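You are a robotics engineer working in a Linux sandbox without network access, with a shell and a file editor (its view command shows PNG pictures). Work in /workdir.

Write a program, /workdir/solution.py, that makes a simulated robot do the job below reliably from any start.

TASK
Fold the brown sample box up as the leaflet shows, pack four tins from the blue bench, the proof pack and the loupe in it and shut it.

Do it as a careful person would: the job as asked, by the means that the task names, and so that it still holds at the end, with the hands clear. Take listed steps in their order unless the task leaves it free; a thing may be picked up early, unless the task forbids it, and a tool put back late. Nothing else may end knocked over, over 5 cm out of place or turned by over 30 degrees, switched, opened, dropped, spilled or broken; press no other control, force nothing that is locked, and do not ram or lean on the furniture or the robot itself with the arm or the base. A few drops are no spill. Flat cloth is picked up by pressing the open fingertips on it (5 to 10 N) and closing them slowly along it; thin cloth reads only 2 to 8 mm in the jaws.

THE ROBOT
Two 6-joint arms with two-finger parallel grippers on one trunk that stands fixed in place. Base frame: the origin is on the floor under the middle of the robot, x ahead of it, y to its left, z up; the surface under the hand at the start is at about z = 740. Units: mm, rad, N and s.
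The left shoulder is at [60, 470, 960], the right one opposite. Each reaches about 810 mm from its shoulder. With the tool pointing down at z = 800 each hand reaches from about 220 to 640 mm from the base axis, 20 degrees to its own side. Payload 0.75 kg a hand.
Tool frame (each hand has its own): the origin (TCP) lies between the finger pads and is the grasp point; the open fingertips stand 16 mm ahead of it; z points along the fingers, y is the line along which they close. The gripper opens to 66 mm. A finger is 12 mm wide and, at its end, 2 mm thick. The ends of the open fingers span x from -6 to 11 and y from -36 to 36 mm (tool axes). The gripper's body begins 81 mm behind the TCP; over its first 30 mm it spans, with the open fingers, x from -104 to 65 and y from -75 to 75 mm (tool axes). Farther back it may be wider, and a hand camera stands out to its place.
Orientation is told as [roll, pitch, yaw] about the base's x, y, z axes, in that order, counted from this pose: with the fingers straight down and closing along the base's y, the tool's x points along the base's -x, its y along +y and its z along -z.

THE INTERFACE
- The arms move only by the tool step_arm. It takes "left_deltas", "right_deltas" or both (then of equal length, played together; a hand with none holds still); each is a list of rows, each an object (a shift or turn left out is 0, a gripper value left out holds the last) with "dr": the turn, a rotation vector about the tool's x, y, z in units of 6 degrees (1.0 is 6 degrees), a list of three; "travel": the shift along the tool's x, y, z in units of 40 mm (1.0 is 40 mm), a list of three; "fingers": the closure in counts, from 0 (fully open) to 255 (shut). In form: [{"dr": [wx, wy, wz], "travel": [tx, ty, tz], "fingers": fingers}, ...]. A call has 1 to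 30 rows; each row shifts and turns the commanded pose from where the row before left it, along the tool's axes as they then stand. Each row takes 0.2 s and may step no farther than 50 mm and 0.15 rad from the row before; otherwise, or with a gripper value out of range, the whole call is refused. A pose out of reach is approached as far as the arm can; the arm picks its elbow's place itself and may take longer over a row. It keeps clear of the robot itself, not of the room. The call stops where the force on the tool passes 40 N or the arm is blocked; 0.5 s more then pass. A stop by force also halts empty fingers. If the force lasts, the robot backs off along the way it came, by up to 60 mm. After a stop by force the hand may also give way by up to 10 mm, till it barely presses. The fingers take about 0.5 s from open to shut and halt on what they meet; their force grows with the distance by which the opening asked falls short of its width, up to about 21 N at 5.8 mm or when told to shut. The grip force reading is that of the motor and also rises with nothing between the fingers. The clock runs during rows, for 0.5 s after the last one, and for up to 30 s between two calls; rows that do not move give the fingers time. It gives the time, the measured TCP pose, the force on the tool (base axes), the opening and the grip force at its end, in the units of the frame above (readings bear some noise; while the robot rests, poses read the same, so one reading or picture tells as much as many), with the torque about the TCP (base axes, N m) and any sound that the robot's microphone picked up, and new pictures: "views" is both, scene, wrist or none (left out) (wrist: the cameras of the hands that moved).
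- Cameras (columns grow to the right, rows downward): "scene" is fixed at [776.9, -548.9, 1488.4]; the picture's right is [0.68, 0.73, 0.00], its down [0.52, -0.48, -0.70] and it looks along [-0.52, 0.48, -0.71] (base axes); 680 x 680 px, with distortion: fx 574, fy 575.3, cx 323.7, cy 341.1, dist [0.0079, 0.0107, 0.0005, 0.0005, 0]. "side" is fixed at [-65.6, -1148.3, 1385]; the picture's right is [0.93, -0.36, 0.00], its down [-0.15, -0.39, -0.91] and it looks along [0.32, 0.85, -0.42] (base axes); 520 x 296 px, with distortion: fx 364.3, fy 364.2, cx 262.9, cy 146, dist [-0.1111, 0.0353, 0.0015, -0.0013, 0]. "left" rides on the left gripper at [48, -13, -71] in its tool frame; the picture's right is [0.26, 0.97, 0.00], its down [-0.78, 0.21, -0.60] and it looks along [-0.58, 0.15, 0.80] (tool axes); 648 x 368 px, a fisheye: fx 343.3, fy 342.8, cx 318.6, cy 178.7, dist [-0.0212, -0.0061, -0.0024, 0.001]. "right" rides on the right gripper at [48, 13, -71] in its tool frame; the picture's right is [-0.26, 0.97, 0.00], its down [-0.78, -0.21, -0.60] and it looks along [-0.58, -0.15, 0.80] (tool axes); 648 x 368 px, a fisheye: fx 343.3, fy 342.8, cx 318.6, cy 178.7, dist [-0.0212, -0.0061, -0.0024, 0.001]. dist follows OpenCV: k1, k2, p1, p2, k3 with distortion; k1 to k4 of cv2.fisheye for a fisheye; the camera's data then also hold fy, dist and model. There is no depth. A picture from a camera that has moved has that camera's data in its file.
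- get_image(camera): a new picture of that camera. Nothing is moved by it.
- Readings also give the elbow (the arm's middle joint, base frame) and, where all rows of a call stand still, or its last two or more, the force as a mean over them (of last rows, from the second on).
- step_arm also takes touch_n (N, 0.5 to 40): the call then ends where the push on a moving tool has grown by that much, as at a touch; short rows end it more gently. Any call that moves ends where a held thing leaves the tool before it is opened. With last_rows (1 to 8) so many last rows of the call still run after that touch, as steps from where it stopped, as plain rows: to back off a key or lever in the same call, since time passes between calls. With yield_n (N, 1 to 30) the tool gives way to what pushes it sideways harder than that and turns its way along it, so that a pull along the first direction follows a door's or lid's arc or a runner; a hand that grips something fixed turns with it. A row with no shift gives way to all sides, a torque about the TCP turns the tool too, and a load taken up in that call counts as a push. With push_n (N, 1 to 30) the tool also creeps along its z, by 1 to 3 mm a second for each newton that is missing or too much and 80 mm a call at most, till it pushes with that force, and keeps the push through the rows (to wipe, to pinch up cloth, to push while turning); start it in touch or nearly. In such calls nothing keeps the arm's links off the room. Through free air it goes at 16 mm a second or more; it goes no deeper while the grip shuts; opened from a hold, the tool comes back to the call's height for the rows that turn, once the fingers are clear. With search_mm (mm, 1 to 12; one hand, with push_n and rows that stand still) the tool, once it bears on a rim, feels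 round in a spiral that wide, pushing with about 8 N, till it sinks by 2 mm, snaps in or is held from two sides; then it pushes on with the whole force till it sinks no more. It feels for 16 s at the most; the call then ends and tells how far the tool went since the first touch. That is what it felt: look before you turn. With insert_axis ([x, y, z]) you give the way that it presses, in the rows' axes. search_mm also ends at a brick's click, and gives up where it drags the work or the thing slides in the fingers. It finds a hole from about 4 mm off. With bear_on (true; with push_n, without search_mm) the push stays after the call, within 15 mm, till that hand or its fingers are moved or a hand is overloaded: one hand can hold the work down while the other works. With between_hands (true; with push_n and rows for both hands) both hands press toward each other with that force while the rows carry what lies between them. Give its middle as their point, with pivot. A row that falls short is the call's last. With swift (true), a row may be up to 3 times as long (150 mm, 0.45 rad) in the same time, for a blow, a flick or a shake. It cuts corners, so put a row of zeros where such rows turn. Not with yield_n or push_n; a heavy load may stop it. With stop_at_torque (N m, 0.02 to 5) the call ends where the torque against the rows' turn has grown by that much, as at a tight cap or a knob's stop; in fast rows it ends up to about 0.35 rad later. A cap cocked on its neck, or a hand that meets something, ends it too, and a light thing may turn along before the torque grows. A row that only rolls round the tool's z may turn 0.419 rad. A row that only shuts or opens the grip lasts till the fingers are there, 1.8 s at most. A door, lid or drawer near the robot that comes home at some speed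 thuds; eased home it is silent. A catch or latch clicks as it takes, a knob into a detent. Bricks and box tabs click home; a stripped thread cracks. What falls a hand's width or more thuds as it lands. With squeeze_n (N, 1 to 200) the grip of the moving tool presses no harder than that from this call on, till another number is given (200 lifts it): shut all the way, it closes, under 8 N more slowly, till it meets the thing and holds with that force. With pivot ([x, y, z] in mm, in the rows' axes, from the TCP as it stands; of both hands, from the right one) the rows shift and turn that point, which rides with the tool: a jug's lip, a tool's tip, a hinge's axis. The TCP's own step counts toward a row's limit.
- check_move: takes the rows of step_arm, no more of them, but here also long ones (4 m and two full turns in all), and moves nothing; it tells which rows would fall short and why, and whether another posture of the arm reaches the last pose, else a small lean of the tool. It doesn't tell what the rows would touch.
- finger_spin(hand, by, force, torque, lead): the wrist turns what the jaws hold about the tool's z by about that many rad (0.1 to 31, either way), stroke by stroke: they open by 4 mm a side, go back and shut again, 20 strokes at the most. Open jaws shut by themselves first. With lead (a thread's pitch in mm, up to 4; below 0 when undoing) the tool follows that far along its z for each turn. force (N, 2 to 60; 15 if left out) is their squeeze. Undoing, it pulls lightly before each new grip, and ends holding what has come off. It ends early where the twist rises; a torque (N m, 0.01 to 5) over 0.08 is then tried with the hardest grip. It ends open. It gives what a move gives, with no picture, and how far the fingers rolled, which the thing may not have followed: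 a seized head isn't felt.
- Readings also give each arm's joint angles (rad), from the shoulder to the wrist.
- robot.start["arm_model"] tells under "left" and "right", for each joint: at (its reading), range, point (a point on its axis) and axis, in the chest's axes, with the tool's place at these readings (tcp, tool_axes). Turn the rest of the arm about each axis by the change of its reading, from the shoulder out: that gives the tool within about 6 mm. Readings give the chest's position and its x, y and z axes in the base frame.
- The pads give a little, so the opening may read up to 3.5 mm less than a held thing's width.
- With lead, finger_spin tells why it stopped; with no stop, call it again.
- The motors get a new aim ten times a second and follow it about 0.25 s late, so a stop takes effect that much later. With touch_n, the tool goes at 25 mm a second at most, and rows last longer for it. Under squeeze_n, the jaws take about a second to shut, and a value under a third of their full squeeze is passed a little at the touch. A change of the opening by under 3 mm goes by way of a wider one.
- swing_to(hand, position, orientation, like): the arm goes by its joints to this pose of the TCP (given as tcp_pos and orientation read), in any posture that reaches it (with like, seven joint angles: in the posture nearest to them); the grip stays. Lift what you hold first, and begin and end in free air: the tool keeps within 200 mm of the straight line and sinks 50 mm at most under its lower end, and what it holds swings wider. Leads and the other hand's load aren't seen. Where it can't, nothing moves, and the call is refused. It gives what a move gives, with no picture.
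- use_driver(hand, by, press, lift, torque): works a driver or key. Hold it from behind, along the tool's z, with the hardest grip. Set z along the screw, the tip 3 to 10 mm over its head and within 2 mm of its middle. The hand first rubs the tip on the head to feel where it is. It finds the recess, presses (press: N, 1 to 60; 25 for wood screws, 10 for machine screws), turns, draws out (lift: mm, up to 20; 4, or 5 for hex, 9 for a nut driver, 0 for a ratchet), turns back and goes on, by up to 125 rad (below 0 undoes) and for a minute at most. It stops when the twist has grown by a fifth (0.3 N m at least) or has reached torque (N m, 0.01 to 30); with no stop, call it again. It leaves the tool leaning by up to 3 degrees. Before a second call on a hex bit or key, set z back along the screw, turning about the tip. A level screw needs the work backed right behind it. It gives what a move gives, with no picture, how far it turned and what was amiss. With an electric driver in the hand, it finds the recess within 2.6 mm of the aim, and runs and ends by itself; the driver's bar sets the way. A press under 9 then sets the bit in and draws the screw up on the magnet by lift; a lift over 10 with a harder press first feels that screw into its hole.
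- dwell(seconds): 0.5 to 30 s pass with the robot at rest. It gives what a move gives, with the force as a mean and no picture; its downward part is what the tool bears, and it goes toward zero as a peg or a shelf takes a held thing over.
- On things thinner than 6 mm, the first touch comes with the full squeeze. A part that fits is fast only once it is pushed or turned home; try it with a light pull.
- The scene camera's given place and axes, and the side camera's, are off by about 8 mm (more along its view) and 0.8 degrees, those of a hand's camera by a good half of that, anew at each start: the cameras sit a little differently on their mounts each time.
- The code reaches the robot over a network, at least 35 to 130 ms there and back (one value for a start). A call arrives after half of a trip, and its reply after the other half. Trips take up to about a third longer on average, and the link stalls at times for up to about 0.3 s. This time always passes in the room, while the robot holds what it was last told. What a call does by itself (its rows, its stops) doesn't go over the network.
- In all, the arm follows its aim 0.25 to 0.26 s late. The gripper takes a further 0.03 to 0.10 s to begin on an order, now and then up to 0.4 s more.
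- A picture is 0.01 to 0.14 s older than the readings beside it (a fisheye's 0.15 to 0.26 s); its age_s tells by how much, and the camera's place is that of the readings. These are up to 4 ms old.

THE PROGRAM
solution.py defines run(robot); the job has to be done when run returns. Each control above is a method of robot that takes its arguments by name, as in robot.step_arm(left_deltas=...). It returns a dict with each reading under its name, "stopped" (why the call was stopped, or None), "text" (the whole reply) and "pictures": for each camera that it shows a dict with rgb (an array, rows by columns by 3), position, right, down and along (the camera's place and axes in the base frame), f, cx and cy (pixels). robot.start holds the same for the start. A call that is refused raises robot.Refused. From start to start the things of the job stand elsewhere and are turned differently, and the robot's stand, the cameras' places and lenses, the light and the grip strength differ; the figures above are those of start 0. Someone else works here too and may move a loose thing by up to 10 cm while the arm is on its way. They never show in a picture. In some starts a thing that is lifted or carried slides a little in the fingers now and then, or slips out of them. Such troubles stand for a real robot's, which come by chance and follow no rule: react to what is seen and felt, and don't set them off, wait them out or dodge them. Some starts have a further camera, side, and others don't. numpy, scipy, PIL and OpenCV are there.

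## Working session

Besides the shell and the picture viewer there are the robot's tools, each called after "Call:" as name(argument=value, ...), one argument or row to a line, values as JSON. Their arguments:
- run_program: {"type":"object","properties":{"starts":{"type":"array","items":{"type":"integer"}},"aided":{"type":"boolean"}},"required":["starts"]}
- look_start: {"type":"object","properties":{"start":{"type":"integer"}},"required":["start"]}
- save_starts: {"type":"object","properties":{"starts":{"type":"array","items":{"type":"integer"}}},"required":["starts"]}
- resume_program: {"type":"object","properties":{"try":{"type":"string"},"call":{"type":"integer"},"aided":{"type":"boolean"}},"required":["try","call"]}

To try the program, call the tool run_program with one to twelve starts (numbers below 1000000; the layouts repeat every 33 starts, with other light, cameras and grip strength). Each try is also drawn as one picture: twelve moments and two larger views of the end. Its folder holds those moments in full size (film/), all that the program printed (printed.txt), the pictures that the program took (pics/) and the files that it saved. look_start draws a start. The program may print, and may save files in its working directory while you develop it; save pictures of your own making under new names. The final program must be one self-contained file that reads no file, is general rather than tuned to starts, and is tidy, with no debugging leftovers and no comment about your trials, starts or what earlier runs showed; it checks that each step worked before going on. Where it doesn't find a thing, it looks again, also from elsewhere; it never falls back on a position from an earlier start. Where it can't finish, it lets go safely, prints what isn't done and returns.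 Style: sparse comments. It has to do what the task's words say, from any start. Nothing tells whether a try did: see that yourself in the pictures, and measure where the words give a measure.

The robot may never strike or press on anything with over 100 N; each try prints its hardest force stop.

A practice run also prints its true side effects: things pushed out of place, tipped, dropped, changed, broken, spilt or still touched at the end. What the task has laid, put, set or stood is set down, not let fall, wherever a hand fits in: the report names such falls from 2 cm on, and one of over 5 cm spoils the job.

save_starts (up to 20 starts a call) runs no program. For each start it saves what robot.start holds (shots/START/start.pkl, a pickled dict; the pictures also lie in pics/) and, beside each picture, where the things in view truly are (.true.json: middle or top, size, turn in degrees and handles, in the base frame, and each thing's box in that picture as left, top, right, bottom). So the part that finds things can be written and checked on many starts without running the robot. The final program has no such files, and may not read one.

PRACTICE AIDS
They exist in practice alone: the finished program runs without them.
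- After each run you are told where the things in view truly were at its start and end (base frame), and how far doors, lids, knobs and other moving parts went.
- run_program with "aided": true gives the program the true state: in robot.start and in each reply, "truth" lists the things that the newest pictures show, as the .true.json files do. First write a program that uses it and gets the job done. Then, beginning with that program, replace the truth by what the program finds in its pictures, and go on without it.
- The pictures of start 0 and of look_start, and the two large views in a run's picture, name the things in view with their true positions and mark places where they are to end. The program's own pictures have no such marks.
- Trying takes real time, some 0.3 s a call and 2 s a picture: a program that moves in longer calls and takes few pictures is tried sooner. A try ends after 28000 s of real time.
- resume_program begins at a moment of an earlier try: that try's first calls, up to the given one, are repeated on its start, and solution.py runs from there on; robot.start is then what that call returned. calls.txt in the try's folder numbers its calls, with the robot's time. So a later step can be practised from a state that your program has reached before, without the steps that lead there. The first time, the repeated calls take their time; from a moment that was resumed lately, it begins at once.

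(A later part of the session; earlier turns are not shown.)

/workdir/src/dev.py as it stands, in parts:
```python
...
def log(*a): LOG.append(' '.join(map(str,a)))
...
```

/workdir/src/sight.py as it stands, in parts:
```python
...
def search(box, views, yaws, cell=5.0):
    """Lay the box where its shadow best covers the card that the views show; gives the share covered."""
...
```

Call:
run_program(
  starts=[44,45,46,49,53,57],
  aided=true,
)

```text
start 44: the program ran to its end; ended at 231 s after 117 calls; force stops 1, the hardest at 40 N; side effects: ink box is still touched; picture: runs/047_start44/film.png
truly, at the start (base frame, mm): brown sample box middle [426.0, -23.0, 741.0], turned 12.0 degrees; tin middle [287.0, -208.0, 749.0], turned -165.0 degrees; brown sample box inside top [425.0, -22.0, 743.0], turned 12.0 degrees; tin middle [501.0, 380.0, 749.0], turned 176.0 degrees; tin middle [336.0, 400.0, 749.0], turned -159.0 degrees; tin middle [391.0, -278.0, 749.0], turned 81.0 degrees; proof pack middle [535.0, -269.0, 749.0], turned -69.0 degrees; loupe middle [561.0, 234.0, 749.0], turned -39.0 degrees; brown sample box left front ear middle [331.0, -152.0, 741.0], turned to -0.0 degrees (shut 90.0, open 0.0); brown sample box left lid wing middle [277.0, 156.0, 741.0], turned to 0.0 degrees (shut 90.0, open 0.0); brown sample box left side middle [309.0, -48.0, 741.0], turned to 0.0 degrees (shut 90.0, open 0.0); brown sample box lid middle [384.0, 176.0, 741.0], turned to 0.0 degrees (shut 90.0, open 0.0); brown sample box front wall middle [447.0, -126.0, 741.0], turned to -0.0 degrees (shut 90.0, open 0.0); brown sample box wall top middle [452.0, -151.0, 741.0], turned to -0.0 degrees (shut 90.0, open 0.0); brown sample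 box lid flap middle [365.0, 268.0, 741.0], turned to 0.0 degrees (shut 90.0, open 0.0); brown sample box left back ear middle [288.0, 54.0, 741.0], turned to 0.0 degrees (shut 90.0, open 0.0)
truly, at the end (base frame, mm): brown sample box middle [419.0, -11.0, 741.0], turned 3.0 degrees; tin middle [280.0, -227.0, 749.0], turned -165.0 degrees; brown sample box inside top [419.0, -9.0, 743.0], turned 3.0 degrees; tin middle [501.0, 380.0, 749.0], turned 176.0 degrees; tin middle [336.0, 400.0, 749.0], turned -159.0 degrees; tin middle [391.0, -278.0, 749.0], turned 81.0 degrees; proof pack middle [535.0, -269.0, 749.0], turned -69.0 degrees; loupe middle [583.0, 231.0, 749.0], turned -38.0 degrees; brown sample box left side middle [300.0, -17.0, 742.0], turned to 0.1 degrees (shut 90.0, open 0.0); brown sample box back wall middle [413.0, 93.0, 742.0], turned to 0.1 degrees (shut 90.0, open 0.0); brown sample box left front ear middle [306.0, -124.0, 742.0], turned to 0.0 degrees (shut 90.0, open 0.0); brown sample box right back ear middle [532.0, 99.0, 742.0], turned to 0.1 degrees (shut 90.0, open 0.0); brown sample box left back ear middle [295.0, 86.0, 742.0], turned to 0.1 degrees (shut 90.0, open 0.0); brown sample box right side middle [538.0, -5.0, 742.0], turned to 0.1 degrees (shut 90.0, open 0.0); brown sample box lid middle [408.0, 192.0, 742.0], turned to -0.1 degrees (shut 90.0, open 0.0); brown sample box front wall middle [424.0, -115.0, 742.0], turned to 0.0 degrees (shut 90.0, open 0.0)
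truly, parts that move: brown sample box left front ear turns from 90 (shut) to 0 (open) degrees: -0 at the start, -0 to -0 on the way, 0 at the end; brown sample box left lid wing turns from 90 (shut) to 0 (open) degrees: 0 at the start, 0 to 0.2 on the way, 0.2 at the end; brown sample box left side turns from 90 (shut) to 0 (open) degrees: 0 at the start, 0 to 0.1 on the way, 0.1 at the end; brown sample box lid turns from 90 (shut) to 0 (open) degrees: 0 at the start, -0.1 to 0.1 on the way, -0.1 at the end; brown sample box front wall turns from 90 (shut) to 0 (open) degrees: -0 at the start, -0 to -0 on the way, 0 at the end; brown sample box wall top turns from 90 (shut) to 0 (open) degrees: -0 at the start, -0 to -0 on the way, -0 at the end; brown sample box lid flap turns from 90 (shut) to 0 (open) degrees: 0 at the start, 0 to 0.4 on the way, 0.4 at the end; brown sample box left back ear turns from 90 (shut) to 0 (open) degrees: 0 at the start, 0 to 0.1 on the way, 0.1 at the end
Could not raise the near side: the blank does not slide to where it is to be folded
Could not raise the near side: stopped in row 4 (right hand): the force on the tool passed its limit at 40 N (the readings are from after the stop); the commanded pose is now the measured one
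FAILED 2 raise the near side

start 45: the program ran to its end; ended at 125 s after 42 calls; force stops 0; side effects: none; picture: runs/047_start45/film.png
truly, at the start (base frame, mm): brown sample box middle [403.0, 59.0, 741.0], turned -4.0 degrees; tin middle [356.0, 454.0, 749.0], turned 130.0 degrees; brown sample box inside top [403.0, 60.0, 743.0], turned -4.0 degrees; tin middle [455.0, 487.0, 749.0], turned -124.0 degrees; tin middle [346.0, -216.0, 749.0], turned -84.0 degrees; tin middle [536.0, -143.0, 749.0], turned -111.0 degrees; proof pack middle [456.0, -172.0, 749.0], turned 94.0 degrees; loupe middle [518.0, 411.0, 749.0], turned -50.0 degrees; brown sample box left lid wing middle [308.0, 272.0, 741.0], turned to 0.0 degrees (shut 90.0, open 0.0); brown sample box lid middle [417.0, 261.0, 741.0], turned to 0.0 degrees (shut 90.0, open 0.0); brown sample box lid flap middle [423.0, 356.0, 741.0], turned to 0.0 degrees (shut 90.0, open 0.0); brown sample box front wall middle [396.0, -45.0, 741.0], turned to -0.0 degrees (shut 90.0, open 0.0); brown sample box wall top middle [395.0, -71.0, 741.0], turned to -0.0 degrees (shut 90.0, open 0.0); brown sample box left front ear middle [277.0, -40.0, 741.0], turned to -0.0 degrees (shut 90.0, open 0.0); brown sample box inner wall middle [393.0, -97.0, 741.0], turned to 0.0 degrees (shut 90.0, open 0.0); brown sample box left side middle [284.0, 67.0, 741.0], turned to 0.0 degrees (shut 90.0, open 0.0)
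truly, at the end (base frame, mm): brown sample box middle [403.0, 59.0, 741.0], turned -4.0 degrees; tin middle [356.0, 454.0, 749.0], turned 130.0 degrees; brown sample box inside top [403.0, 60.0, 743.0], turned -4.0 degrees; tin middle [455.0, 487.0, 749.0], turned -124.0 degrees; tin middle [346.0, -216.0, 749.0], turned -84.0 degrees; tin middle [536.0, -143.0, 749.0], turned -111.0 degrees; proof pack middle [456.0, -172.0, 749.0], turned 94.0 degrees; loupe middle [518.0, 411.0, 749.0], turned -50.0 degrees; brown sample box left lid wing middle [308.0, 272.0, 741.0], turned to 0.0 degrees (shut 90.0, open 0.0); brown sample box lid middle [417.0, 261.0, 741.0], turned to 0.0 degrees (shut 90.0, open 0.0); brown sample box lid flap middle [423.0, 356.0, 741.0], turned to 0.0 degrees (shut 90.0, open 0.0); brown sample box back wall middle [410.0, 163.0, 741.0], turned to -0.0 degrees (shut 90.0, open 0.0); brown sample box left back ear middle [292.0, 170.0, 741.0], turned to 0.0 degrees (shut 90.0, open 0.0); brown sample box right lid wing middle [526.0, 257.0, 741.0], turned to 0.0 degrees (shut 90.0, open 0.0); brown sample box inner wall middle [393.0, -97.0, 741.0], turned to 0.0 degrees (shut 90.0, open 0.0); brown sample box right back ear middle [529.0, 154.0, 741.0], turned to 0.0 degrees (shut 90.0, open 0.0)
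truly, parts that move: brown sample box left lid wing turns from 90 (shut) to 0 (open) degrees: 0 at the start, 0 to 0 on the way, 0 at the end; brown sample box lid turns from 90 (shut) to 0 (open) degrees: 0 at the start, 0 to 0 on the way, 0 at the end; brown sample box lid flap turns from 90 (shut) to 0 (open) degrees: 0 at the start, 0 to 0 on the way, 0 at the end; brown sample box front wall turns from 90 (shut) to 0 (open) degrees: -0 at the start, -0 to -0 on the way, -0 at the end; brown sample box wall top turns from 90 (shut) to 0 (open) degrees: -0 at the start, -0 to -0 on the way, -0 at the end; brown sample box left front ear turns from 90 (shut) to 0 (open) degrees: -0 at the start, -0 to -0 on the way, -0 at the end; brown sample box inner wall turns from 90 (shut) to 0 (open) degrees: 0 at the start, 0 to 0 on the way, 0 at the end; brown sample box left side turns from 90 (shut) to 0 (open) degrees: 0 at the start, 0 to 0 on the way, 0 at the end
Could not make room round the blank: there is no room to put the tin aside
Could not raise the near side: the blank is out of reach
Could not raise the near side: the blank is out of reach
FAILED 2 raise the near side

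start 46: the program ran to its end; ended at 753 s after 374 calls; force stops 3, the hardest at 41 N; side effects: ink box is still touched; picture: runs/047_start46/film.png
truly, at the start (base frame, mm): brown sample box middle [421.0, -56.0, 741.0], turned 17.0 degrees; tin middle [491.0, -318.0, 749.0], turned 19.0 degrees; brown sample box inside top [421.0, -54.0, 743.0], turned 17.0 degrees; tin middle [400.0, -405.0, 749.0], turned 118.0 degrees; tin middle [529.0, 276.0, 749.0], turned -127.0 degrees; tin middle [369.0, 351.0, 749.0], turned -92.0 degrees; proof pack middle [287.0, -257.0, 749.0], turned 149.0 degrees; loupe middle [288.0, 303.0, 749.0], turned 40.0 degrees; brown sample box lid middle [363.0, 139.0, 741.0], turned to 0.0 degrees (shut 90.0, open 0.0); brown sample box left lid wing middle [258.0, 111.0, 741.0], turned to 0.0 degrees (shut 90.0, open 0.0); brown sample box left front ear middle [337.0, -192.0, 741.0], turned to -0.0 degrees (shut 90.0, open 0.0); brown sample box back wall middle [391.0, 44.0, 741.0], turned to -0.0 degrees (shut 90.0, open 0.0); brown sample box inner wall middle [465.0, -205.0, 741.0], turned to 0.0 degrees (shut 90.0, open 0.0); brown sample box wall top middle [458.0, -181.0, 741.0], turned to -0.0 degrees (shut 90.0, open 0.0); brown sample box front wall middle [451.0, -156.0, 741.0], turned to -0.0 degrees (shut 90.0, open 0.0); brown sample box lid flap middle [336.0, 229.0, 741.0], turned to 0.0 degrees (shut 90.0, open 0.0)
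truly, at the end (base frame, mm): brown sample box middle [326.0, -26.0, 741.0], turned -21.0 degrees; tin middle [336.0, 362.0, 749.0], turned -99.0 degrees; brown sample box inside top [326.0, -24.0, 743.0], turned -21.0 degrees; tin middle [556.0, 287.0, 749.0], turned -127.0 degrees; tin middle [400.0, -405.0, 749.0], turned 118.0 degrees; proof pack middle [287.0, -257.0, 749.0], turned 149.0 degrees; loupe middle [266.0, 330.0, 749.0], turned 40.0 degrees; tin middle [491.0, -318.0, 749.0], turned 19.0 degrees; brown sample box inner wall middle [269.0, -171.0, 742.0], turned to 0.0 degrees (shut 90.0, open 0.0); brown sample box wall top middle [278.0, -147.0, 742.0], turned to 0.1 degrees (shut 90.0, open 0.0); brown sample box back wall middle [364.0, 71.0, 742.0], turned to 0.2 degrees (shut 90.0, open 0.0); brown sample box front wall middle [288.0, -123.0, 742.0], turned to -0.0 degrees (shut 90.0, open 0.0); brown sample box right back ear middle [423.0, 21.0, 767.0], turned to 88.1 degrees (shut 90.0, open 0.0); brown sample box left back ear middle [285.0, 76.0, 768.0], turned to 84.5 degrees (shut 90.0, open 0.0); brown sample box right front ear middle [362.0, -142.0, 766.0], turned to 54.8 degrees (shut 90.0, open 0.0); brown sample box left front ear middle [194.0, -89.0, 764.0], turned to -0.6 degrees (shut 90.0, open 0.0)
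truly, parts that move: brown sample box lid turns from 90 (shut) to 0 (open) degrees: 0 at the start, -0.5 to 0.1 on the way, -0.2 at the end; brown sample box left lid wing turns from 90 (shut) to 0 (open) degrees: 0 at the start, 0 to 0.9 on the way, 0.9 at the end; brown sample box left front ear turns from 90 (shut) to 0 (open) degrees: -0 at the start, -5.6 to 0.1 on the way, -0.6 at the end; brown sample box back wall turns from 90 (shut) to 0 (open) degrees: -0 at the start, -1.6 to 0.5 on the way, 0.2 at the end; brown sample box inner wall turns from 90 (shut) to 0 (open) degrees: 0 at the start, 0 to 0.1 on the way, 0 at the end; brown sample box wall top turns from 90 (shut) to 0 (open) degrees: -0 at the start, -0 to 0.1 on the way, 0.1 at the end; brown sample box front wall turns from 90 (shut) to 0 (open) degrees: -0 at the start, -0 to 2.4 on the way, -0 at the end; brown sample box lid flap turns from 90 (shut) to 0 (open) degrees: 0 at the start, 0 to 0.9 on the way, 0.8 at the end
Could not raise the near side: stopped in row 4 (right hand): the force on the tool passed its limit at 40 N (the readings are from after the stop); the commanded pose is now the measured one
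Could not raise the far side: it does not stand
Could not fold the near back ear in: it does not stay in
Could not fold the near front ear in: the ear is not in the jaws
Could not raise the front wall: stopped in row 4 (right hand): the force on the tool passed its limit at 40 N (the readings are from after the stop); the commanded pose is now the measured one
Could not raise the front wall: stopped in row 4 (right hand): the force on the tool passed its limit at 41 N (the readings are from after the stop); the commanded pose is now the measured one
FAILED 8 raise the front wall

start 49: the program ran to its end; ended at 444 s after 199 calls; force stops 0; side effects: ink box is still touched; picture: runs/047_start49/film.png
truly, at the start (base frame, mm): brown sample box middle [423.0, -80.0, 741.0], turned -4.0 degrees; tin middle [582.0, -312.0, 749.0], turned 145.0 degrees; brown sample box inside top [423.0, -78.0, 743.0], turned -4.0 degrees; tin middle [466.0, 364.0, 749.0], turned 9.0 degrees; tin middle [335.0, 287.0, 749.0], turned 63.0 degrees; tin middle [369.0, -359.0, 749.0], turned -8.0 degrees; proof pack middle [496.0, -331.0, 749.0], turned 78.0 degrees; loupe middle [588.0, 229.0, 749.0], turned 152.0 degrees; brown sample box left lid wing middle [328.0, 133.0, 741.0], turned to 0.0 degrees (shut 90.0, open 0.0); brown sample box left back ear middle [312.0, 32.0, 741.0], turned to 0.0 degrees (shut 90.0, open 0.0); brown sample box lid middle [437.0, 123.0, 741.0], turned to 0.0 degrees (shut 90.0, open 0.0); brown sample box front wall middle [416.0, -184.0, 741.0], turned to -0.0 degrees (shut 90.0, open 0.0); brown sample box wall top middle [415.0, -210.0, 741.0], turned to -0.0 degrees (shut 90.0, open 0.0); brown sample box inner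 wall middle [413.0, -235.0, 741.0], turned to 0.0 degrees (shut 90.0, open 0.0); brown sample box left front ear middle [297.0, -178.0, 741.0], turned to -0.0 degrees (shut 90.0, open 0.0); brown sample box back wall middle [430.0, 24.0, 741.0], turned to -0.0 degrees (shut 90.0, open 0.0)
truly, at the end (base frame, mm): brown sample box middle [324.0, -26.0, 741.0], turned -21.0 degrees; tin middle [582.0, -312.0, 749.0], turned 145.0 degrees; brown sample box inside top [325.0, -24.0, 743.0], turned -21.0 degrees; tin middle [466.0, 364.0, 749.0], turned 9.0 degrees; tin middle [379.0, 375.0, 749.0], turned 59.0 degrees; tin middle [369.0, -359.0, 749.0], turned -8.0 degrees; proof pack middle [496.0, -331.0, 749.0], turned 78.0 degrees; loupe middle [588.0, 229.0, 749.0], turned 152.0 degrees; brown sample box back wall middle [361.0, 72.0, 741.0], turned to 0.1 degrees (shut 90.0, open 0.0); brown sample box right back ear middle [421.0, 22.0, 766.0], turned to 86.9 degrees (shut 90.0, open 0.0); brown sample box left back ear middle [284.0, 76.0, 767.0], turned to 85.3 degrees (shut 90.0, open 0.0); brown sample box left front ear middle [193.0, -90.0, 764.0], turned to -0.7 degrees (shut 90.0, open 0.0); brown sample box right side middle [416.0, -61.0, 764.0], turned to 84.0 degrees (shut 90.0, open 0.0); brown sample box wall top middle [278.0, -147.0, 742.0], turned to 0.1 degrees (shut 90.0, open 0.0); brown sample box front wall middle [287.0, -123.0, 742.0], turned to -0.0 degrees (shut 90.0, open 0.0); brown sample box inner wall middle [269.0, -171.0, 742.0], turned to 0.1 degrees (shut 90.0, open 0.0)
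truly, parts that move: brown sample box left lid wing turns from 90 (shut) to 0 (open) degrees: 0 at the start, 0 to 1.2 on the way, 1.2 at the end; brown sample box left back ear turns from 90 (shut) to 0 (open) degrees: 0 at the start, -12.6 to 145.1 on the way, 85.3 at the end; brown sample box lid turns from 90 (shut) to 0 (open) degrees: 0 at the start, -0.5 to 0.1 on the way, -0.1 at the end; brown sample box front wall turns from 90 (shut) to 0 (open) degrees: -0 at the start, -0.2 to 1.5 on the way, -0 at the end; brown sample box wall top turns from 90 (shut) to 0 (open) degrees: -0 at the start, -0 to 0.1 on the way, 0.1 at the end; brown sample box inner wall turns from 90 (shut) to 0 (open) degrees: 0 at the start, 0 to 0.1 on the way, 0.1 at the end; brown sample box left front ear turns from 90 (shut) to 0 (open) degrees: -0 at the start, -12.6 to 0.1 on the way, -0.7 at the end; brown sample box back wall turns from 90 (shut) to 0 (open) degrees: -0 at the start, -1.1 to 0.4 on the way, 0.1 at the end
Could not make room round the blank: the tin is not in the jaws
Could not fold the near front ear in: the ear is not in the jaws
Could not fold the near front ear in: right hand out of reach, approached as far as the arm can
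FAILED 6 fold the near front ear in

start 53: the program ran to its end; ended at 385 s after 183 calls; force stops 1, the hardest at 40 N; side effects: ink box is still touched; picture: runs/047_start53/film.png
truly, at the start (base frame, mm): brown sample box middle [476.0, -22.0, 741.0], turned -7.0 degrees; tin middle [632.0, -251.0, 749.0], turned -47.0 degrees; brown sample box inside top [477.0, -21.0, 743.0], turned -7.0 degrees; tin middle [391.0, 330.0, 749.0], turned -139.0 degrees; tin middle [496.0, 389.0, 749.0], turned 113.0 degrees; tin middle [310.0, -238.0, 749.0], turned -164.0 degrees; proof pack middle [530.0, -261.0, 749.0], turned -64.0 degrees; loupe middle [389.0, 457.0, 749.0], turned 168.0 degrees; brown sample box left lid wing middle [393.0, 196.0, 741.0], turned to 0.0 degrees (shut 90.0, open 0.0); brown sample box lid middle [501.0, 179.0, 741.0], turned to 0.0 degrees (shut 90.0, open 0.0); brown sample box left back ear middle [371.0, 95.0, 741.0], turned to 0.0 degrees (shut 90.0, open 0.0); brown sample box lid flap middle [513.0, 273.0, 741.0], turned to 0.0 degrees (shut 90.0, open 0.0); brown sample box left front ear middle [345.0, -114.0, 741.0], turned to -0.0 degrees (shut 90.0, open 0.0); brown sample box back wall middle [489.0, 81.0, 741.0], turned to -0.0 degrees (shut 90.0, open 0.0); brown sample box left side middle [358.0, -8.0, 741.0], turned to 0.0 degrees (shut 90.0, open 0.0); brown sample box front wall middle [464.0, -126.0, 741.0], turned to -0.0 degrees (shut 90.0, open 0.0)
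truly, at the end (base frame, mm): brown sample box middle [369.0, -7.0, 741.0], turned -2.0 degrees; tin middle [418.0, 357.0, 749.0], turned -139.0 degrees; brown sample box inside top [369.0, -5.0, 743.0], turned -2.0 degrees; tin middle [632.0, -251.0, 749.0], turned -47.0 degrees; tin middle [496.0, 389.0, 749.0], turned 113.0 degrees; tin middle [310.0, -238.0, 749.0], turned -164.0 degrees; proof pack middle [530.0, -261.0, 749.0], turned -64.0 degrees; loupe middle [389.0, 457.0, 749.0], turned 168.0 degrees; brown sample box back wall middle [373.0, 97.0, 742.0], turned to 0.4 degrees (shut 90.0, open 0.0); brown sample box left back ear middle [270.0, 100.0, 763.0], turned to -11.7 degrees (shut 90.0, open 0.0); brown sample box right back ear middle [491.0, 92.0, 747.0], turned to 0.2 degrees (shut 90.0, open 0.0); brown sample box left side middle [271.0, -3.0, 764.0], turned to 86.3 degrees (shut 90.0, open 0.0); brown sample box right side middle [487.0, -11.0, 747.0], turned to 13.1 degrees (shut 90.0, open 0.0); brown sample box lid middle [376.0, 196.0, 742.0], turned to -0.5 degrees (shut 90.0, open 0.0); brown sample box right lid wing middle [486.0, 195.0, 742.0], turned to 0.4 degrees (shut 90.0, open 0.0); brown sample box front wall middle [365.0, -111.0, 742.0], turned to 0.1 degrees (shut 90.0, open 0.0)
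truly, parts that move: brown sample box left lid wing turns from 90 (shut) to 0 (open) degrees: 0 at the start, 0 to 0.8 on the way, 0.7 at the end; brown sample box lid turns from 90 (shut) to 0 (open) degrees: 0 at the start, -0.5 to 0.1 on the way, -0.5 at the end; brown sample box left back ear turns from 90 (shut) to 0 (open) degrees: 0 at the start, -26.6 to 0.3 on the way, -11.7 at the end; brown sample box lid flap turns from 90 (shut) to 0 (open) degrees: 0 at the start, 0 to 0.6 on the way, 0.6 at the end; brown sample box left front ear turns from 90 (shut) to 0 (open) degrees: -0 at the start, -26.6 to 0.1 on the way, -11.9 at the end; brown sample box back wall turns from 90 (shut) to 0 (open) degrees: -0 at the start, -0.1 to 0.4 on the way, 0.4 at the end; brown sample box left side turns from 90 (shut) to 0 (open) degrees: 0 at the start, 0 to 145.6 on the way, 86.3 at the end; brown sample box front wall turns from 90 (shut) to 0 (open) degrees: -0 at the start, -0 to 0.2 on the way, 0.1 at the end
Could not raise the near side: stopped in row 4 (left hand): the force on the tool passed its limit at 40 N (the readings are from after the stop); the commanded pose is now the measured one
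Could not raise the far side: it does not stand
Could not raise the far side: it does not stand
FAILED 3 raise the far side

start 57: the program ran to its end; ended at 1110 s after 513 calls; force stops 1, the hardest at 40 N; side effects: none; picture: runs/047_start57/film.png
truly, at the start (base frame, mm): brown sample box middle [358.0, -62.0, 741.0], turned -2.0 degrees; tin middle [462.0, -279.0, 749.0], turned -76.0 degrees; brown sample box inside top [358.0, -60.0, 743.0], turned -2.0 degrees; tin middle [549.0, -330.0, 749.0], turned 8.0 degrees; tin middle [270.0, 391.0, 749.0], turned 169.0 degrees; tin middle [610.0, 251.0, 749.0], turned -110.0 degrees; proof pack middle [386.0, -320.0, 749.0], turned 150.0 degrees; loupe middle [536.0, 337.0, 749.0], turned 175.0 degrees; brown sample box inner wall middle [353.0, -217.0, 741.0], turned to 0.0 degrees (shut 90.0, open 0.0); brown sample box wall top middle [354.0, -192.0, 741.0], turned to -0.0 degrees (shut 90.0, open 0.0); brown sample box front wall middle [355.0, -166.0, 741.0], turned to -0.0 degrees (shut 90.0, open 0.0); brown sample box right front ear middle [474.0, -172.0, 741.0], turned to -0.0 degrees (shut 90.0, open 0.0); brown sample box lid middle [363.0, 141.0, 741.0], turned to 0.0 degrees (shut 90.0, open 0.0); brown sample box back wall middle [360.0, 42.0, 741.0], turned to -0.0 degrees (shut 90.0, open 0.0); brown sample box left front ear middle [236.0, -165.0, 741.0], turned to -0.0 degrees (shut 90.0, open 0.0); brown sample box left lid wing middle [254.0, 147.0, 741.0], turned to 0.0 degrees (shut 90.0, open 0.0)
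truly, at the end (base frame, mm): brown sample box middle [350.0, -23.0, 741.0], turned 1.0 degrees; tin middle [405.0, -42.0, 752.0], turned -90.0 degrees; brown sample box inside top [350.0, -21.0, 743.0], turned 1.0 degrees; tin middle [296.0, -46.0, 752.0], turned 1.0 degrees; tin middle [350.0, 13.0, 752.0], turned -173.0 degrees; tin middle [408.0, 21.0, 752.0], turned -178.0 degrees; proof pack middle [351.0, -50.0, 752.0], turned 90.0 degrees; loupe middle [296.0, 15.0, 752.0], turned 151.0 degrees; brown sample box lid flap middle [351.0, -77.0, 855.0], turned to 79.4 degrees (shut 90.0, open 0.0); brown sample box wall top middle [351.0, -101.0, 786.0], turned to 92.8 degrees (shut 90.0, open 0.0); brown sample box front wall middle [351.0, -105.0, 764.0], turned to 89.4 degrees (shut 90.0, open 0.0); brown sample box inner wall middle [351.0, -97.0, 764.0], turned to 86.3 degrees (shut 90.0, open 0.0); brown sample box right front ear middle [420.0, -100.0, 764.0], turned to 89.6 degrees (shut 90.0, open 0.0); brown sample box left front ear middle [283.0, -102.0, 764.0], turned to 89.6 degrees (shut 90.0, open 0.0); brown sample box back wall middle [349.0, 62.0, 764.0], turned to 82.5 degrees (shut 90.0, open 0.0); brown sample box lid middle [350.0, 0.0, 827.0], turned to 65.2 degrees (shut 90.0, open 0.0)
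truly, parts that move: brown sample box inner wall turns from 90 (shut) to 0 (open) degrees: 0 at the start, -0.1 to 109.3 on the way, 86.3 at the end; brown sample box wall top turns from 90 (shut) to 0 (open) degrees: -0 at the start, -0 to 98.2 on the way, 92.8 at the end; brown sample box front wall turns from 90 (shut) to 0 (open) degrees: -0 at the start, -0 to 92.8 on the way, 89.4 at the end; brown sample box right front ear turns from 90 (shut) to 0 (open) degrees: -0 at the start, -13.4 to 114.5 on the way, 89.6 at the end; brown sample box lid turns from 90 (shut) to 0 (open) degrees: 0 at the start, -7.3 to 83 on the way, 65.2 at the end; brown sample box back wall turns from 90 (shut) to 0 (open) degrees: -0 at the start, -0.6 to 90.6 on the way, 82.5 at the end; brown sample box left front ear turns from 90 (shut) to 0 (open) degrees: -0 at the start, -19.4 to 113.3 on the way, 89.6 at the end; brown sample box left lid wing turns from 90 (shut) to 0 (open) degrees: 0 at the start, 0 to 134.5 on the way, 87.1 at the end
Could not raise the near side: stopped in row 11 (right hand): the force on the tool passed its limit at 40 N (the readings are from after the stop); the commanded pose is now the measured one
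Could not raise the far side: it does not stand
Could not shut the lid: the lid springs up again
Could not shut the lid: the lid springs up again
FAILED 20 shut the lid
```

```bash
cd /workdir; for s in 44 45 46 49 53 57; do echo "# $s"; grep -h "CAL\|STOP" runs/047_start$s/log.txt | cut -c1-190; done; sed -n '/STEP 2/,$p' runs/047_start44/log.txt | grep -v "drag:1[23]\|look" | cut -c1-150 | head -40
```

```text
# 44
  CAL (0.7,-0.2,0.1,-2.1,-0.7,2.1) (1.0,-0.1,-0.4,-1.0,-1.1,2.5) edge 201.0 box (426.0,-21.7,11.8) box 426 -23 741 y12 t0 
117 231s raise_side:5>pry:14 R(-109,-25,8) e(-5.4,-3.1,0.6) F(-1,-1,2) w66.0 STOP stopped in row 4 (right hand): the force on the tool passed its limit 
# 45
  CAL (1.7,0.4,-0.3,-6.6,-0.7,1.1) (-0.4,-0.5,-0.3,3.7,-1.6,2.2) edge 251.0 box (402.5,65.9,-3.5) box 403 59 741 y-4 t0 
# 46
  CAL (0.6,0.1,-0.0,-1.5,0.3,1.9) (1.5,-0.1,-0.2,-3.6,0.9,-0.1) edge 99.0 box (413.8,-54.7,16.4) box 421 -56 741 y17 t0 
105 212s raise_side:5>pry:14 R(-109,-25,8) e(-6.8,0.0,3.0) F(1,2,0) w65.9 STOP stopped in row 4 (right hand): the force on the tool passed its limit 
262 516s fold_ear:21 L(-79,40,27) e(8.2,25.9,-22.8) F(-3,6,-1) w0.0 STOP stopped in row 26 (left hand): the held thing left the tool; the comma
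352 714s raise_front:5>pry:14 R(-10,-142,6) e(-0.8,-10.4,1.4) F(2,4,4) w66.0 STOP stopped in row 4 (right hand): the force on the tool passed its limit 
374 753s raise_front:5>pry:14 R(-10,-142,6) e(-1.1,-11.3,1.2) F(3,3,5) w66.0 STOP stopped in row 4 (right hand): the force on the tool passed its limit 
# 49
  CAL (-0.0,-0.4,0.1,0.9,-1.3,-4.3) (0.9,0.0,-0.3,-1.9,-1.3,-0.4) edge 253.0 box (424.5,-81.1,-3.8) box 423 -80 741 y-4 t0 
# 53
  CAL (-0.8,-0.6,0.2,3.9,0.6,2.3) (-0.1,-0.3,-0.2,-0.1,2.4,2.3) edge 247.0 box (469.3,-25.4,-7.3) box 476 -22 741 y-7 t0 
66 154s raise_side:5>pry:14 R(-109,-25,8) e(1.4,-4.1,-0.3) F(2,2,3) w65.9 STOP stopped in row 4 (left hand): the force on the tool passed its limit a
# 57
  CAL (0.3,-0.2,-0.3,1.6,-2.8,1.2) (-0.7,-0.4,-0.3,0.7,0.3,-2.5) edge 209.0 box (361.8,-65.6,-2.2) box 358 -62 741 y-2 t0 
27 86s raise_side:3>drag:17 L(46,204,3) e(-15.1,-17.9,-0.2) F(-1,1,2) w0.0 R(53,1,3) e(-22.3,-23.2,0.9) F(6,8,1) w0.4 STOP stopped in row 11 (right hand): the force on the tool passed its li
241 530s roll_inner_wall:8>jaws:7 R(-0,-68,16) e(2.6,2.6,4.8) F(2,3,1) w32.1 STOP stopped in row 2 (right hand): the held thing left the tool; the comma
243 532s roll_inner_wall:8>jaws:7 R(-0,-69,7) e(1.4,0.5,4.5) F(2,3,0) w30.4 STOP stopped in row 2 (right hand): the held thing left the tool; the comma
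STEP 2 raise the near side call 53
56 126s raise_side:3>drag:14 L(3,146,3) e(-0.8,0.7,-0.4) F(-1,-0,9) w0.0 R(4,-57,3) e(-0.7,-1.6,-0.0) F(2,2,10) w0.0
57 128s raise_side:3>drag:16 L(3,146,3) e(-0.6,0.8,-0.7) F(-7,1,17) w0.0 R(4,-57,3) e(-0.5,-1.7,-0.1) F(5,0,19) w0.0
58 130s raise_side:3>drag:17 L(22,157,3) e(-10.4,-5.2,-0.8) F(-12,2,16) w0.0 R(-20,-42,3) e(-1.1,-3.6,0.0) F(13,7,3) w0.0
59 131s raise_side:3>drag:18 L(22,157,3) e(-5.6,-4.5,-0.2) F(-3,1,6) w0.0 R(-20,-42,3) e(-1.8,-1.8,0.5) F(-5,-5,-2) w0.0
60 133s raise_side:3>drag:19 L(22,157,81) e(0.4,3.1,-3.3) F(2,-1,-7) w0.0 R(-20,-42,81) e(-0.3,-0.7,-4.3) F(-1,0,-6) w0.0
  LOC (428.1,-14.6,8.0)  mis 0.002 [254, 305, 283]
  TRU box 428 -16 742 y8 t0 
64 142s raise_side:3>drag:14 L(3,146,3) e(-0.3,0.2,-0.5) F(2,-1,10) w0.0 R(4,-57,3) e(-1.7,-0.2,-0.0) F(4,4,11) w0.0
65 143s raise_side:3>drag:16 L(3,146,3) e(-0.3,0.3,-0.7) F(-1,-4,18) w0.0 R(4,-57,3) e(-1.7,-0.5,0.0) F(5,0,18) w0.0
66 145s raise_side:3>drag:17 L(9,151,3) e(-5.5,-3.8,-0.8) F(-3,-6,12) w0.0 R(-20,-49,3) e(1.6,-5.1,-0.0) F(15,10,3) w0.0
67 146s raise_side:3>drag:18 L(9,151,3) e(-5.2,-3.6,-0.5) F(-0,-3,4) w0.0 R(-20,-49,3) e(0.8,-0.9,0.5) F(9,9,-4) w0.0
68 148s raise_side:3>drag:19 L(9,151,81) e(0.7,3.6,-2.5) F(1,-1,-6) w0.0 R(-20,-49,81) e(-1.2,-0.5,-4.5) F(-0,-1,-8) w0.0
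  LOC (426.5,-12.8,7.0)  mis 0.002 [253, 304, 283]
  TRU box 426 -15 742 y7 t0 
72 157s raise_side:3>drag:14 L(3,146,3) e(-2.5,1.8,-0.5) F(-5,5,10) w0.0 R(4,-57,3) e(-1.1,-1.6,0.2) F(-5,-6,10) w0.0
73 158s raise_side:3>drag:16 L(3,146,3) e(-2.2,1.8,-0.9) F(-5,-0,19) w0.0 R(4,-57,3) e(-1.0,-1.8,0.0) F(4,-1,17) w0.0
74 160s raise_side:3>drag:17 L(7,150,3) e(-6.3,-1.5,-0.9) F(-11,2,19) w0.0 R(-18,-52,3) e(2.7,-6.5,0.1) F(15,9,4) w0.0
75 161s raise_side:3>drag:18 L(7,150,3) e(-5.5,-1.7,-0.7) F(-2,0,10) w0.0 R(-18,-52,3) e(2.6,-6.2,0.3) F(6,3,-4) w0.0
76 162s raise_side:3>drag:19 L(7,150,81) e(1.5,2.1,-2.2) F(1,-1,-7) w0.0 R(-18,-52,81) e(-1.4,-0.5,-4.8) F(0,1,-7) w0.0
  LOC (426.2,-12.6,6.2)  mis 0.002 [256, 304, 286]
  TRU box 426 -14 742 y6 t0 
  TROUBLE the blank does not slide to where it is to be folded
  LOC (425.8,-12.6,6.1)  mis 0.003 [257, 303, 286]
  TRU box 426 -14 742 y6 t0 
87 177s raise_side:3>drag:14 L(3,146,3) e(0.2,0.7,-0.4) F(-0,2,6) w0.0 R(4,-57,3) e(0.3,0.6,0.2) F(3,2,5) w0.0
88 179s raise_side:3>drag:16 L(3,146,3) e(0.2,0.7,-0.8) F(-4,0,14) w0.0 R(4,-57,3) e(0.3,0.4,-0.1) F(2,-3,14) w0.0
89 180s raise_side:3>drag:17 L(6,149,3) e(-2.2,-2.1,-0.7) F(1,-7,7) w0.0 R(-16,-52,3) e(2.5,-3.3,0.2) F(15,10,0) w0.0
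90 182s raise_side:3>drag:18 L(6,149,3) e(-2.0,-2.2,-0.5) F(5,-6,3) w0.0 R(-16,-52,3) e(-0.3,0.5,0.5) F(4,5,-4) w0.0
91 183s raise_side:3>drag:19 L(6,149,81) e(0.1,-0.1,-1.4) F(1,-0,-6) w0.0 R(-16,-52,81) e(-0.5,-0.2,-2.2) F(-1,0,-7) w0.0
  LOC (424.5,-12.9,5.3)  mis 0.002 [253, 304, 288]
  TRU box 424 -15 742 y5 t0 
95 192s raise_side:3>drag:14 L(3,146,3) e(-0.6,-0.3,-0.5) F(-0,-1,6) w0.0 R(4,-57,3) e(-0.3,1.2,0.2) F(1,2,7) w0.0
96 193s raise_side:3>drag:16 L(3,146,3) e(-0.5,-0.3,-0.9) F(-3,-0,13) w0.0 R(4,-57,3) e(-0.2,1.1,-0.1) F(7,2,15) w0.0
97 195s raise_side:3>drag:17 L(5,150,3) e(-1.7,-0.1,-0.6) F(2,-7,3) w0.0 R(-14,-52,3) e(-1.5,-0.8,0.4) F(14,10,2) w0.0
98 196s raise_side:3>drag:18 L(5,150,3) e(-0.6,0.2,-0.5) F(4,-5,-3) w0.0 R(-14,-52,3) e(-2.2,-0.5,0.4) F(1,0,-3) w0.0
99 197s raise_side:3>drag:19 L(5,150,81) e(1.0,1.3,-1.1) F(2,-1,-6) w0.0 R(-14,-52,81) e(-2.1,0.7,-2.2) F(0,0,-7) w0.0
  LOC (420.3,-9.7,3.2)  mis 0.003 [253, 303, 288]
  TRU box 420 -11 742 y3 t0 
103 206s raise_side:3>drag:14 L(3,146,3) e(-0.3,-0.2,-0.4) F(0,-0,5) w0.0 R(4,-57,3) e(-1.5,-0.2,0.2) F(-4,-5,8) w0.0
```

```bash
cd /workdir && for s in 46 49 53 57; do echo "# $s"; awk '/drag:17/{print; n=1} /LOC/&&n{print substr($0,1,28); n=0}' runs/047_start$s/log.txt | sed 's/ [0-9]*s [a-z_]*:[0-9]*>drag:17//; s/ w0\.[0-9]//g' | cut -c1-110 | paste - - ; done; grep "pry:" runs/047_start57/log.txt | head -14 | cut -c1-100;  grep "pry:" runs/047_start44/log.txt | head -14 | cut -c1-100
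```

```text
# 46
73 L(55,183,3) e(3.9,7.3,-1.3) F(1,-5,2) R(-2,-12,3) e(7.3,-11.1,1.5) F(-2,-12,17)	  LOC (418.5,-19.4,7.9)  mis
81 L(19,155,3) e(-9.2,-2.8,-1.2) F(-14,4,16) R(-10,-46,3) e(3.9,-6.4,1.4) F(12,5,6)	  LOC (420.7,-13.8,4.3)  mis
89 L(6,150,3) e(-7.5,0.3,-1.2) F(-4,-4,8) R(-9,-52,3) e(2.8,-4.0,1.7) F(14,6,4)	  LOC (419.6,-12.4,3.4)  mis
119 L(5,149,3) e(-2.8,-1.6,-1.0) F(5,-8,4) R(-8,-53,3) e(-0.0,-0.9,1.9) F(12,8,4)	  LOC (417.8,-10.0,2.3)  mis
127 L(4,147,3) e(-0.7,-0.5,-1.0) F(-3,2,15) R(-5,-56,3) e(2.0,-1.5,1.7) F(13,10,4)	  LOC (418.4,-8.8,2.3)  mis 
135 L(3,145,3) e(-0.1,2.2,-1.0) F(-5,7,16) R(-5,-57,3) e(0.8,-1.0,1.7) F(13,10,2)	  LOC (418.1,-8.8,2.1)  mis 
171 L(-47,147,3) e(-2.5,2.9,0.1) F(10,-6,3) R(-68,-55,3) e(3.6,-1.6,2.0) F(11,8,7)	  LOC (381.6,-8.5,4.0) ns=81
179 L(-0,145,3) e(-2.3,-0.9,-0.1) F(8,-6,4) R(-15,-57,3) e(2.3,-0.6,1.9) F(12,9,6)	  LOC (375.8,-9.6,2.8) ns=81
187 L(3,146,3) e(-1.1,0.2,-0.2) F(1,-0,11) R(-7,-56,3) e(2.6,-0.6,2.2) F(10,6,4)	  LOC (375.3,-9.1,2.6) ns=81
283 L(25,145,3) e(-6.0,-1.8,-0.7) F(-15,8,18) R(10,-57,3) e(2.6,-0.6,1.3) F(-9,-6,16)	  LOC (369.7,-11.8,2.2) fs=8
# 49
45 L(-14,217,3) e(-0.0,3.6,-0.3) F(8,-9,2) R(-1,15,3) e(5.4,-4.3,-0.6) F(-7,-15,15)	  LOC (427.7,-18.0,-0.1)  mi
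53 L(-3,155,3) e(-1.7,0.4,-0.0) F(9,-10,3) R(-3,-48,3) e(4.1,-2.7,-0.4) F(-2,-8,13)	  LOC (424.9,-14.1,0.6)  mis
91 L(-55,152,3) e(-0.5,2.0,0.0) F(10,-5,4) R(-65,-51,3) e(0.8,-0.6,0.2) F(11,7,4)	  LOC (381.9,-10.2,2.7) ns=8
99 L(-4,147,3) e(-2.4,-0.7,0.1) F(9,-7,2) R(-13,-55,3) e(0.1,-1.0,0.1) F(11,9,3)	  LOC (372.1,-9.8,1.9) ns=83
154 L(20,131,3) e(-0.9,-1.7,-0.3) F(-10,9,16) R(15,-72,3) e(2.5,-3.3,-0.1) F(4,10,3)	  LOC (374.0,-14.3,1.9) fs=8
# 53
43 L(-71,154,3) e(-1.3,4.1,-0.2) F(11,-5,4) R(-45,-47,3) e(0.2,-2.0,-0.7) F(10,5,5)	  LOC (424.2,-10.0,-2.5)  mi
51 L(-12,146,3) e(-2.2,3.5,-0.0) F(11,-6,5) R(-3,-56,3) e(-2.0,-0.5,-0.6) F(11,10,4)	  LOC (416.4,-9.6,-1.2)  mis
109 L(-50,146,3) e(-0.9,2.1,0.0) F(9,-5,3) R(-54,-57,3) e(-3.7,-2.0,-0.4) F(10,8,3)	  LOC (377.6,-8.5,0.7) nbe=-
117 L(-5,145,3) e(-1.0,-0.2,0.1) F(10,-6,2) R(-7,-57,3) e(-1.8,-0.3,-0.2) F(10,10,2)	  LOC (370.8,-9.4,0.6) nbe=-
# 57
27 L(46,204,3) e(-15.1,-17.9,-0.2) F(-1,1,2) R(53,1,3) e(-22.3,-23.2,0.9) F(6,8,1) STOP stopped in row 11 (rig	  LOC (392.3,-34.9,-1.5) ns=
41 L(19,172,3) e(2.2,4.9,-0.1) F(6,-9,3) R(24,-31,3) e(0.8,0.5,0.3) F(-10,-13,15)	  LOC (413.3,-10.7,-0.9) ns=
78 L(-47,148,3) e(-1.5,3.8,0.2) F(9,-5,3) R(-52,-55,3) e(1.0,-1.8,0.3) F(10,6,4)	  LOC (379.1,-9.9,1.5) nbe=-
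86 L(-4,146,3) e(-2.3,2.1,0.1) F(9,-6,3) R(-10,-56,3) e(0.8,-1.6,0.4) F(10,7,4)	  LOC (370.4,-10.3,1.0) nbe=
160 L(5,148,3) e(1.6,0.2,-0.0) F(3,-6,12) R(16,-54,3) e(-5.3,1.2,0.3) F(-15,-13,21)	  LOC (363.5,-7.5,-2.1) fs=8
52 132s raise_side:5>pry:9 R(-116,-25,88) e(1.2,-2.5,-1.3) F(-5,-8,3) w65.8
53 133s raise_side:5>pry:10 R(-116,-25,20) e(-0.5,-1.2,-1.4) F(1,1,4) w65.8
54 134s raise_side:5>pry:11
55 136s raise_side:5>pry:12 R(-116,-25,8) e(-2.4,-1.2,-0.2) F(-11,-16,21) w65.9
56 137s raise_side:5>pry:14 R(-109,-25,8) e(1.1,1.1,0.5) F(-15,-13,11) w65.9
57 138s raise_side:5>pry:15 R(-109,-25,8) e(1.2,1.8,0.5) F(-10,-6,10) w65.9
58 139s raise_side:5>pry:16 R(-109,-25,15) e(2.0,1.1,-3.9) F(-4,6,-11) w65.9
59 140s raise_side:5>pry:17 R(-111,-25,14) e(1.0,1.5,-1.9) F(5,7,-7) w65.8
60 142s raise_side:5>pry:18 R(-111,-25,8) e(-0.4,0.2,0.2) F(-2,-6,16) w65.8
61 143s raise_side:5>pry:19 R(-108,-25,8) e(1.5,0.5,0.4) F(-10,-7,11) w65.9
62 144s raise_side:5>pry:20 R(-108,-25,8) e(1.9,0.6,0.5) F(-12,-7,13) w65.9
63 144s raise_side:5>pry:21 R(-108,-25,8) e(2.0,1.1,0.6) F(-13,-10,9) w65.9
64 146s raise_side:5>pry:22 R(-101,-25,30) e(2.8,-1.9,-3.7) F(-8,-1,-11) w65.9
65 148s raise_side:5>pry:23 R(-82,-25,41) e(-8.1,1.3,-5.7) F(-16,-12,3) w65.9
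113 225s raise_side:5>pry:9 R(-116,-25,88) e(-2.9,0.4,-1.2) F(-4,-7,4) w66.0
114 227s raise_side:5>pry:10 R(-116,-25,20) e(-1.7,1.5,1.6) F(1,2,4) w66.0
115 228s raise_side:5>pry:11
116 229s raise_side:5>pry:12 R(-116,-25,8) e(-1.0,-3.4,0.7) F(-5,-12,22) w66.0
117 231s raise_side:5>pry:14 R(-109,-25,8) e(-5.4,-3.1,0.6) F(-1,-1,2) w66.0 STOP stopped in row 4 (
```

```bash
cd /workdir && python3 - <<'P'
import re
for s in (44,46,49,53,57):
    out=None
    for l in open(f'runs/047_start{s}/log.txt'):
        m=re.search(r'(\w+):\d+>pry:(\d+) .*?R\((.*?)\) e\((.*?)\) F\((.*?)\)',l)
        if m:
            k=int(m[2]);g=eval(m[3]);e=eval(m[4]);ax=1 if 'front' in m[1] else 0;sg=-1 if g[ax]>0 else 1
            if k==9: out=f'{s} {"front" if ax else "near" if sg>0 else "far"}:'
            elif k>10: out+=' %.1f/%.1f'%(e[ax]*sg,e[2])
        elif out and 'TRU' in l: print(out,'=>',' '.join(re.findall(r'(?:ns|fs|front)=\d+',l)));out=None
print('lines: down edge push lift7 back down edge -1 +1 arc30 arc60')
P
sed -n '/STEP 4/,/STEP 8/p' runs/047_start49/log.txt | grep -v "look\|let_go\|pin:[4789]" | sed 's/fold_ear://' | cut -c1-130 | head -60
```

```text
46 near: -3.0/2.9 -6.8/3.0 => 
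46 near: -0.7/3.3 -1.7/2.9 -1.8/3.3 0.2/-1.9 1.0/1.2 -0.1/3.3 -2.2/2.9 -0.7/2.9 -0.6/3.0 2.1/-5.0 -3.2/-4.4 => ns=81
46 far: 1.1/0.5 2.0/1.2 2.2/1.3 2.9/-2.1 1.0/-0.9 -0.8/0.1 2.6/1.2 3.1/1.3 2.9/2.8 26.0/1.0 21.1/-1.1 => ns=81
46 far: 2.5/0.5 1.8/1.1 2.1/1.2 3.8/-3.1 0.7/0.6 -0.6/0.4 3.0/1.3 3.4/1.3 3.6/2.9 2.2/-2.1 -1.5/3.4 => fs=83 ns=81
46 front: -3.4/1.8 -10.4/1.4 => 
49 near: -2.9/0.7 0.1/0.6 0.3/0.6 1.2/-3.5 -0.3/-1.3 -2.2/0.5 -3.3/0.5 0.3/0.7 0.3/0.7 -0.3/-4.9 -9.3/-7.2 => ns=84
49 far: 1.9/-1.1 0.1/-0.8 0.2/-0.7 2.6/-3.5 3.3/-2.7 1.1/-1.2 2.9/-1.1 3.4/0.1 3.7/1.8 1.5/-4.1 -1.3/2.3 => fs=84 ns=83
53 near: -1.3/-0.7 1.4/-0.3 => 
53 near: -3.8/-0.8 2.4/-0.5 2.6/-0.5 3.1/-5.3 -0.2/-2.4 -1.7/-0.8 2.3/-0.5 2.4/-0.0 3.6/-0.2 1.6/-4.6 -5.3/-2.6 => ns=87
53 far: 1.1/-0.3 2.4/-0.2 3.0/1.8 3.5/-3.5 -0.4/-3.2 -1.4/-0.7 2.9/-0.4 3.4/-0.2 3.9/3.0 28.2/0.1 21.4/-3.1 => ns=86
53 far: -2.0/-0.5 1.3/-0.1 1.7/0.4 2.4/-2.0 -1.2/0.6 -2.6/-0.5 1.1/0.0 1.4/0.2 1.7/0.6 2.8/0.6 21.4/-1.0 => fs=13 ns=86
57 near: -2.4/-0.2 1.1/0.5 1.2/0.5 2.0/-3.9 1.0/-1.9 -0.4/0.2 1.5/0.4 1.9/0.5 2.0/0.6 2.8/-3.7 -8.1/-5.7 => ns=85
57 far: 0.5/0.9 -0.4/0.8 -0.1/0.9 3.2/-1.5 2.7/-1.3 0.3/0.8 2.9/0.7 4.1/1.1 4.1/3.3 29.0/0.3 22.6/-2.2 => ns=85
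57 far: 1.2/0.8 0.5/1.0 0.7/1.0 2.8/-1.8 2.9/-0.4 0.5/0.6 1.8/0.8 2.4/1.0 2.6/1.2 2.6/-0.4 -2.6/2.1 => fs=84 ns=85
57 front: -0.2/1.4 -0.5/1.2 -0.3/1.2 0.2/-2.5 1.7/1.9 -1.5/1.3 -2.4/1.2 -0.8/1.4 -0.6/1.3 1.6/1.8 3.1/1.6 => fs=67 ns=66
lines: down edge push lift7 back down edge -1 +1 arc30 arc60
STEP 4 fold the near back ear in call 129
130 290s 7>pin:5 R(0,-68,84) e(-0.3,1.0,-0.4) F(2,0,4) w65.8
136 297s 7>pin:10 R(0,-68,7) e(-0.9,0.0,-1.2) F(-5,-9,30) w66.1
137 303s 18 L(-86,119,77) e(-7.2,9.8,-20.6) F(1,-1,-7) w65.8
138 304s 19 L(-86,119,27) e(-7.9,11.5,-19.3) F(0,-0,3) w65.8
139 306s 20>clamp:1 L(-86,119,27) e(-7.3,11.9,-20.5) F(1,-0,4) w2.0
140 312s 21 L(-79,40,27) e(1.2,7.4,-20.4) F(12,-21,-8) w2.9
141 321s 22
142 324s 24 L(-54,81,27) e(-1.4,12.7,-21.9) F(9,-11,-7) w2.0
143 325s 25 L(-54,81,27) e(-7.3,12.7,-23.4) F(7,-11,-6) w25.2
144 326s 26 L(-54,81,77) e(-7.7,10.6,-23.2) F(0,-1,-6) w25.2
  LOC (354.3,5.3,1.3) fs=85 nbe=87 ns=84 mis 0.049 [180, 278]
  TRU box 353 6 742 y1 t0 fs=84 nbe=86 ns=84
STEP 5 fold the far back ear in call 147
150 339s 6>drag:12 L(3,146,81) e(0.0,-2.3,-1.3) F(-6,6,1) w0.0 R(3,-56,81) e(-0.7,1.0,-2.4) F(-8,-12,1) w0.0
151 341s 6>drag:13 L(3,146,12) e(-1.1,-1.2,-0.8) F(1,-1,4) w0.0 R(3,-56,12) e(-0.3,0.7,-1.3) F(1,2,3) w0.0
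152 342s 6>drag:14 L(3,146,3) e(-1.1,-1.2,0.5) F(0,0,7) w0.0 R(3,-56,3) e(-0.8,0.3,0.1) F(0,0,8) w0.0
153 343s 6>drag:16 L(3,146,3) e(-0.9,-1.2,0.2) F(-5,5,16) w0.0 R(3,-56,3) e(-0.5,0.3,-0.2) F(-4,1,17) w0.0
154 345s 6>drag:17 L(20,131,3) e(-0.9,-1.7,-0.3) F(-10,9,16) w0.0 R(15,-72,3) e(2.5,-3.3,-0.1) F(4,10,3) w0.0
155 346s 6>drag:18 L(20,131,3) e(-0.1,-2.1,-0.1) F(-2,2,7) w0.0 R(15,-72,3) e(0.3,-1.6,0.5) F(-3,-4,-4) w0.0
156 347s 6>drag:19 L(20,131,81) e(1.9,-1.9,-0.2) F(0,-1,-7) w0.0 R(15,-72,81) e(2.7,1.1,-3.3) F(0,1,-6) w0.0
  LOC (374.0,-14.3,1.9) fs=83 nbe=87 ns=83 mis 0.052 [152, 216, 312]
  TRU box 373 -13 742 y2 t0 
158 353s 7>pin:5 R(0,-68,84) e(-1.7,-0.6,-1.6) F(2,0,4) w66.1
164 360s 7>pin:10 R(0,-68,7) e(3.3,-1.0,-1.8) F(-4,-6,26) w65.8
165 363s 18 L(86,119,77) e(-1.3,-2.3,-2.3) F(-8,7,2) w66.1
166 364s 19 L(86,119,27) e(-1.0,-2.5,-1.5) F(1,-1,5) w66.1
167 366s 20>clamp:1 L(86,119,27) e(0.4,-1.2,-2.6) F(-6,5,3) w2.0
168 372s 21 L(79,40,27) e(-0.6,-0.3,-2.6) F(-8,8,2) w2.0
169 381s 22
170 384s 24 L(54,81,27) e(-0.5,-0.1,-3.0) F(12,-14,-8) w2.0
171 384s 25 L(54,81,27) e(0.1,-0.5,0.4) F(6,-6,-6) w24.9
172 386s 26 L(54,81,77) e(-0.7,-2.0,0.3) F(2,-2,-6) w24.9
  LOC (374.6,-12.5,1.6) fbe=87 fs=86 nbe=88 ns=83 mis 0.048 [203, 288]
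  TRU box 374 -12 742 y2 t0 fbe=87 fs=84 ns=84
STEP 6 fold the near front ear in call 173
174 393s 9>pin:5 L(0,64,84) e(-1.1,-1.7,-1.2) F(-5,5,3) w39.4
179 400s 9>pin:10 L(0,64,7) e(5.0,0.1,-0.1) F(-1,0,24) w39.7
180 405s 18 R(-86,-119,77) e(-5.9,-8.6,-17.4) F(-0,-0,-7) w66.1
181 407s 19 R(-86,-119,27) e(-8.2,-9.5,-16.5) F(2,2,4) w66.1
182 408s 20>clamp:1 R(-86,-119,27) e(-7.8,-10.1,-17.5) F(1,1,3) w0.0
  TROUBLE the ear is not in the jaws
  LOC (325.8,-27.3,-20.7) fbe=87 fs=83 nbe=87 ns=83 mis 0.030 [249, 305, 303]
  TRU box 324 -26 742 y-21 t0 nbe=85
192 431s 9>pin:5 L(-0,64,84) e(-1.0,-1.2,-2.4) F(-6,6,3) w39.7
198 438s 9>pin:10 L(-0,64,7) e(4.6,-0.5,0.2) F(0,2,23) w39.7
199 444s 18 R(-86,-119,77) e(14.0,-1.8,7.5) F(0,1,4) w65.5 SHORT right hand out of reach, approached as far as the arm canrow 26 (
  TROUBLE right hand out of reach, approached as far as the arm can
```

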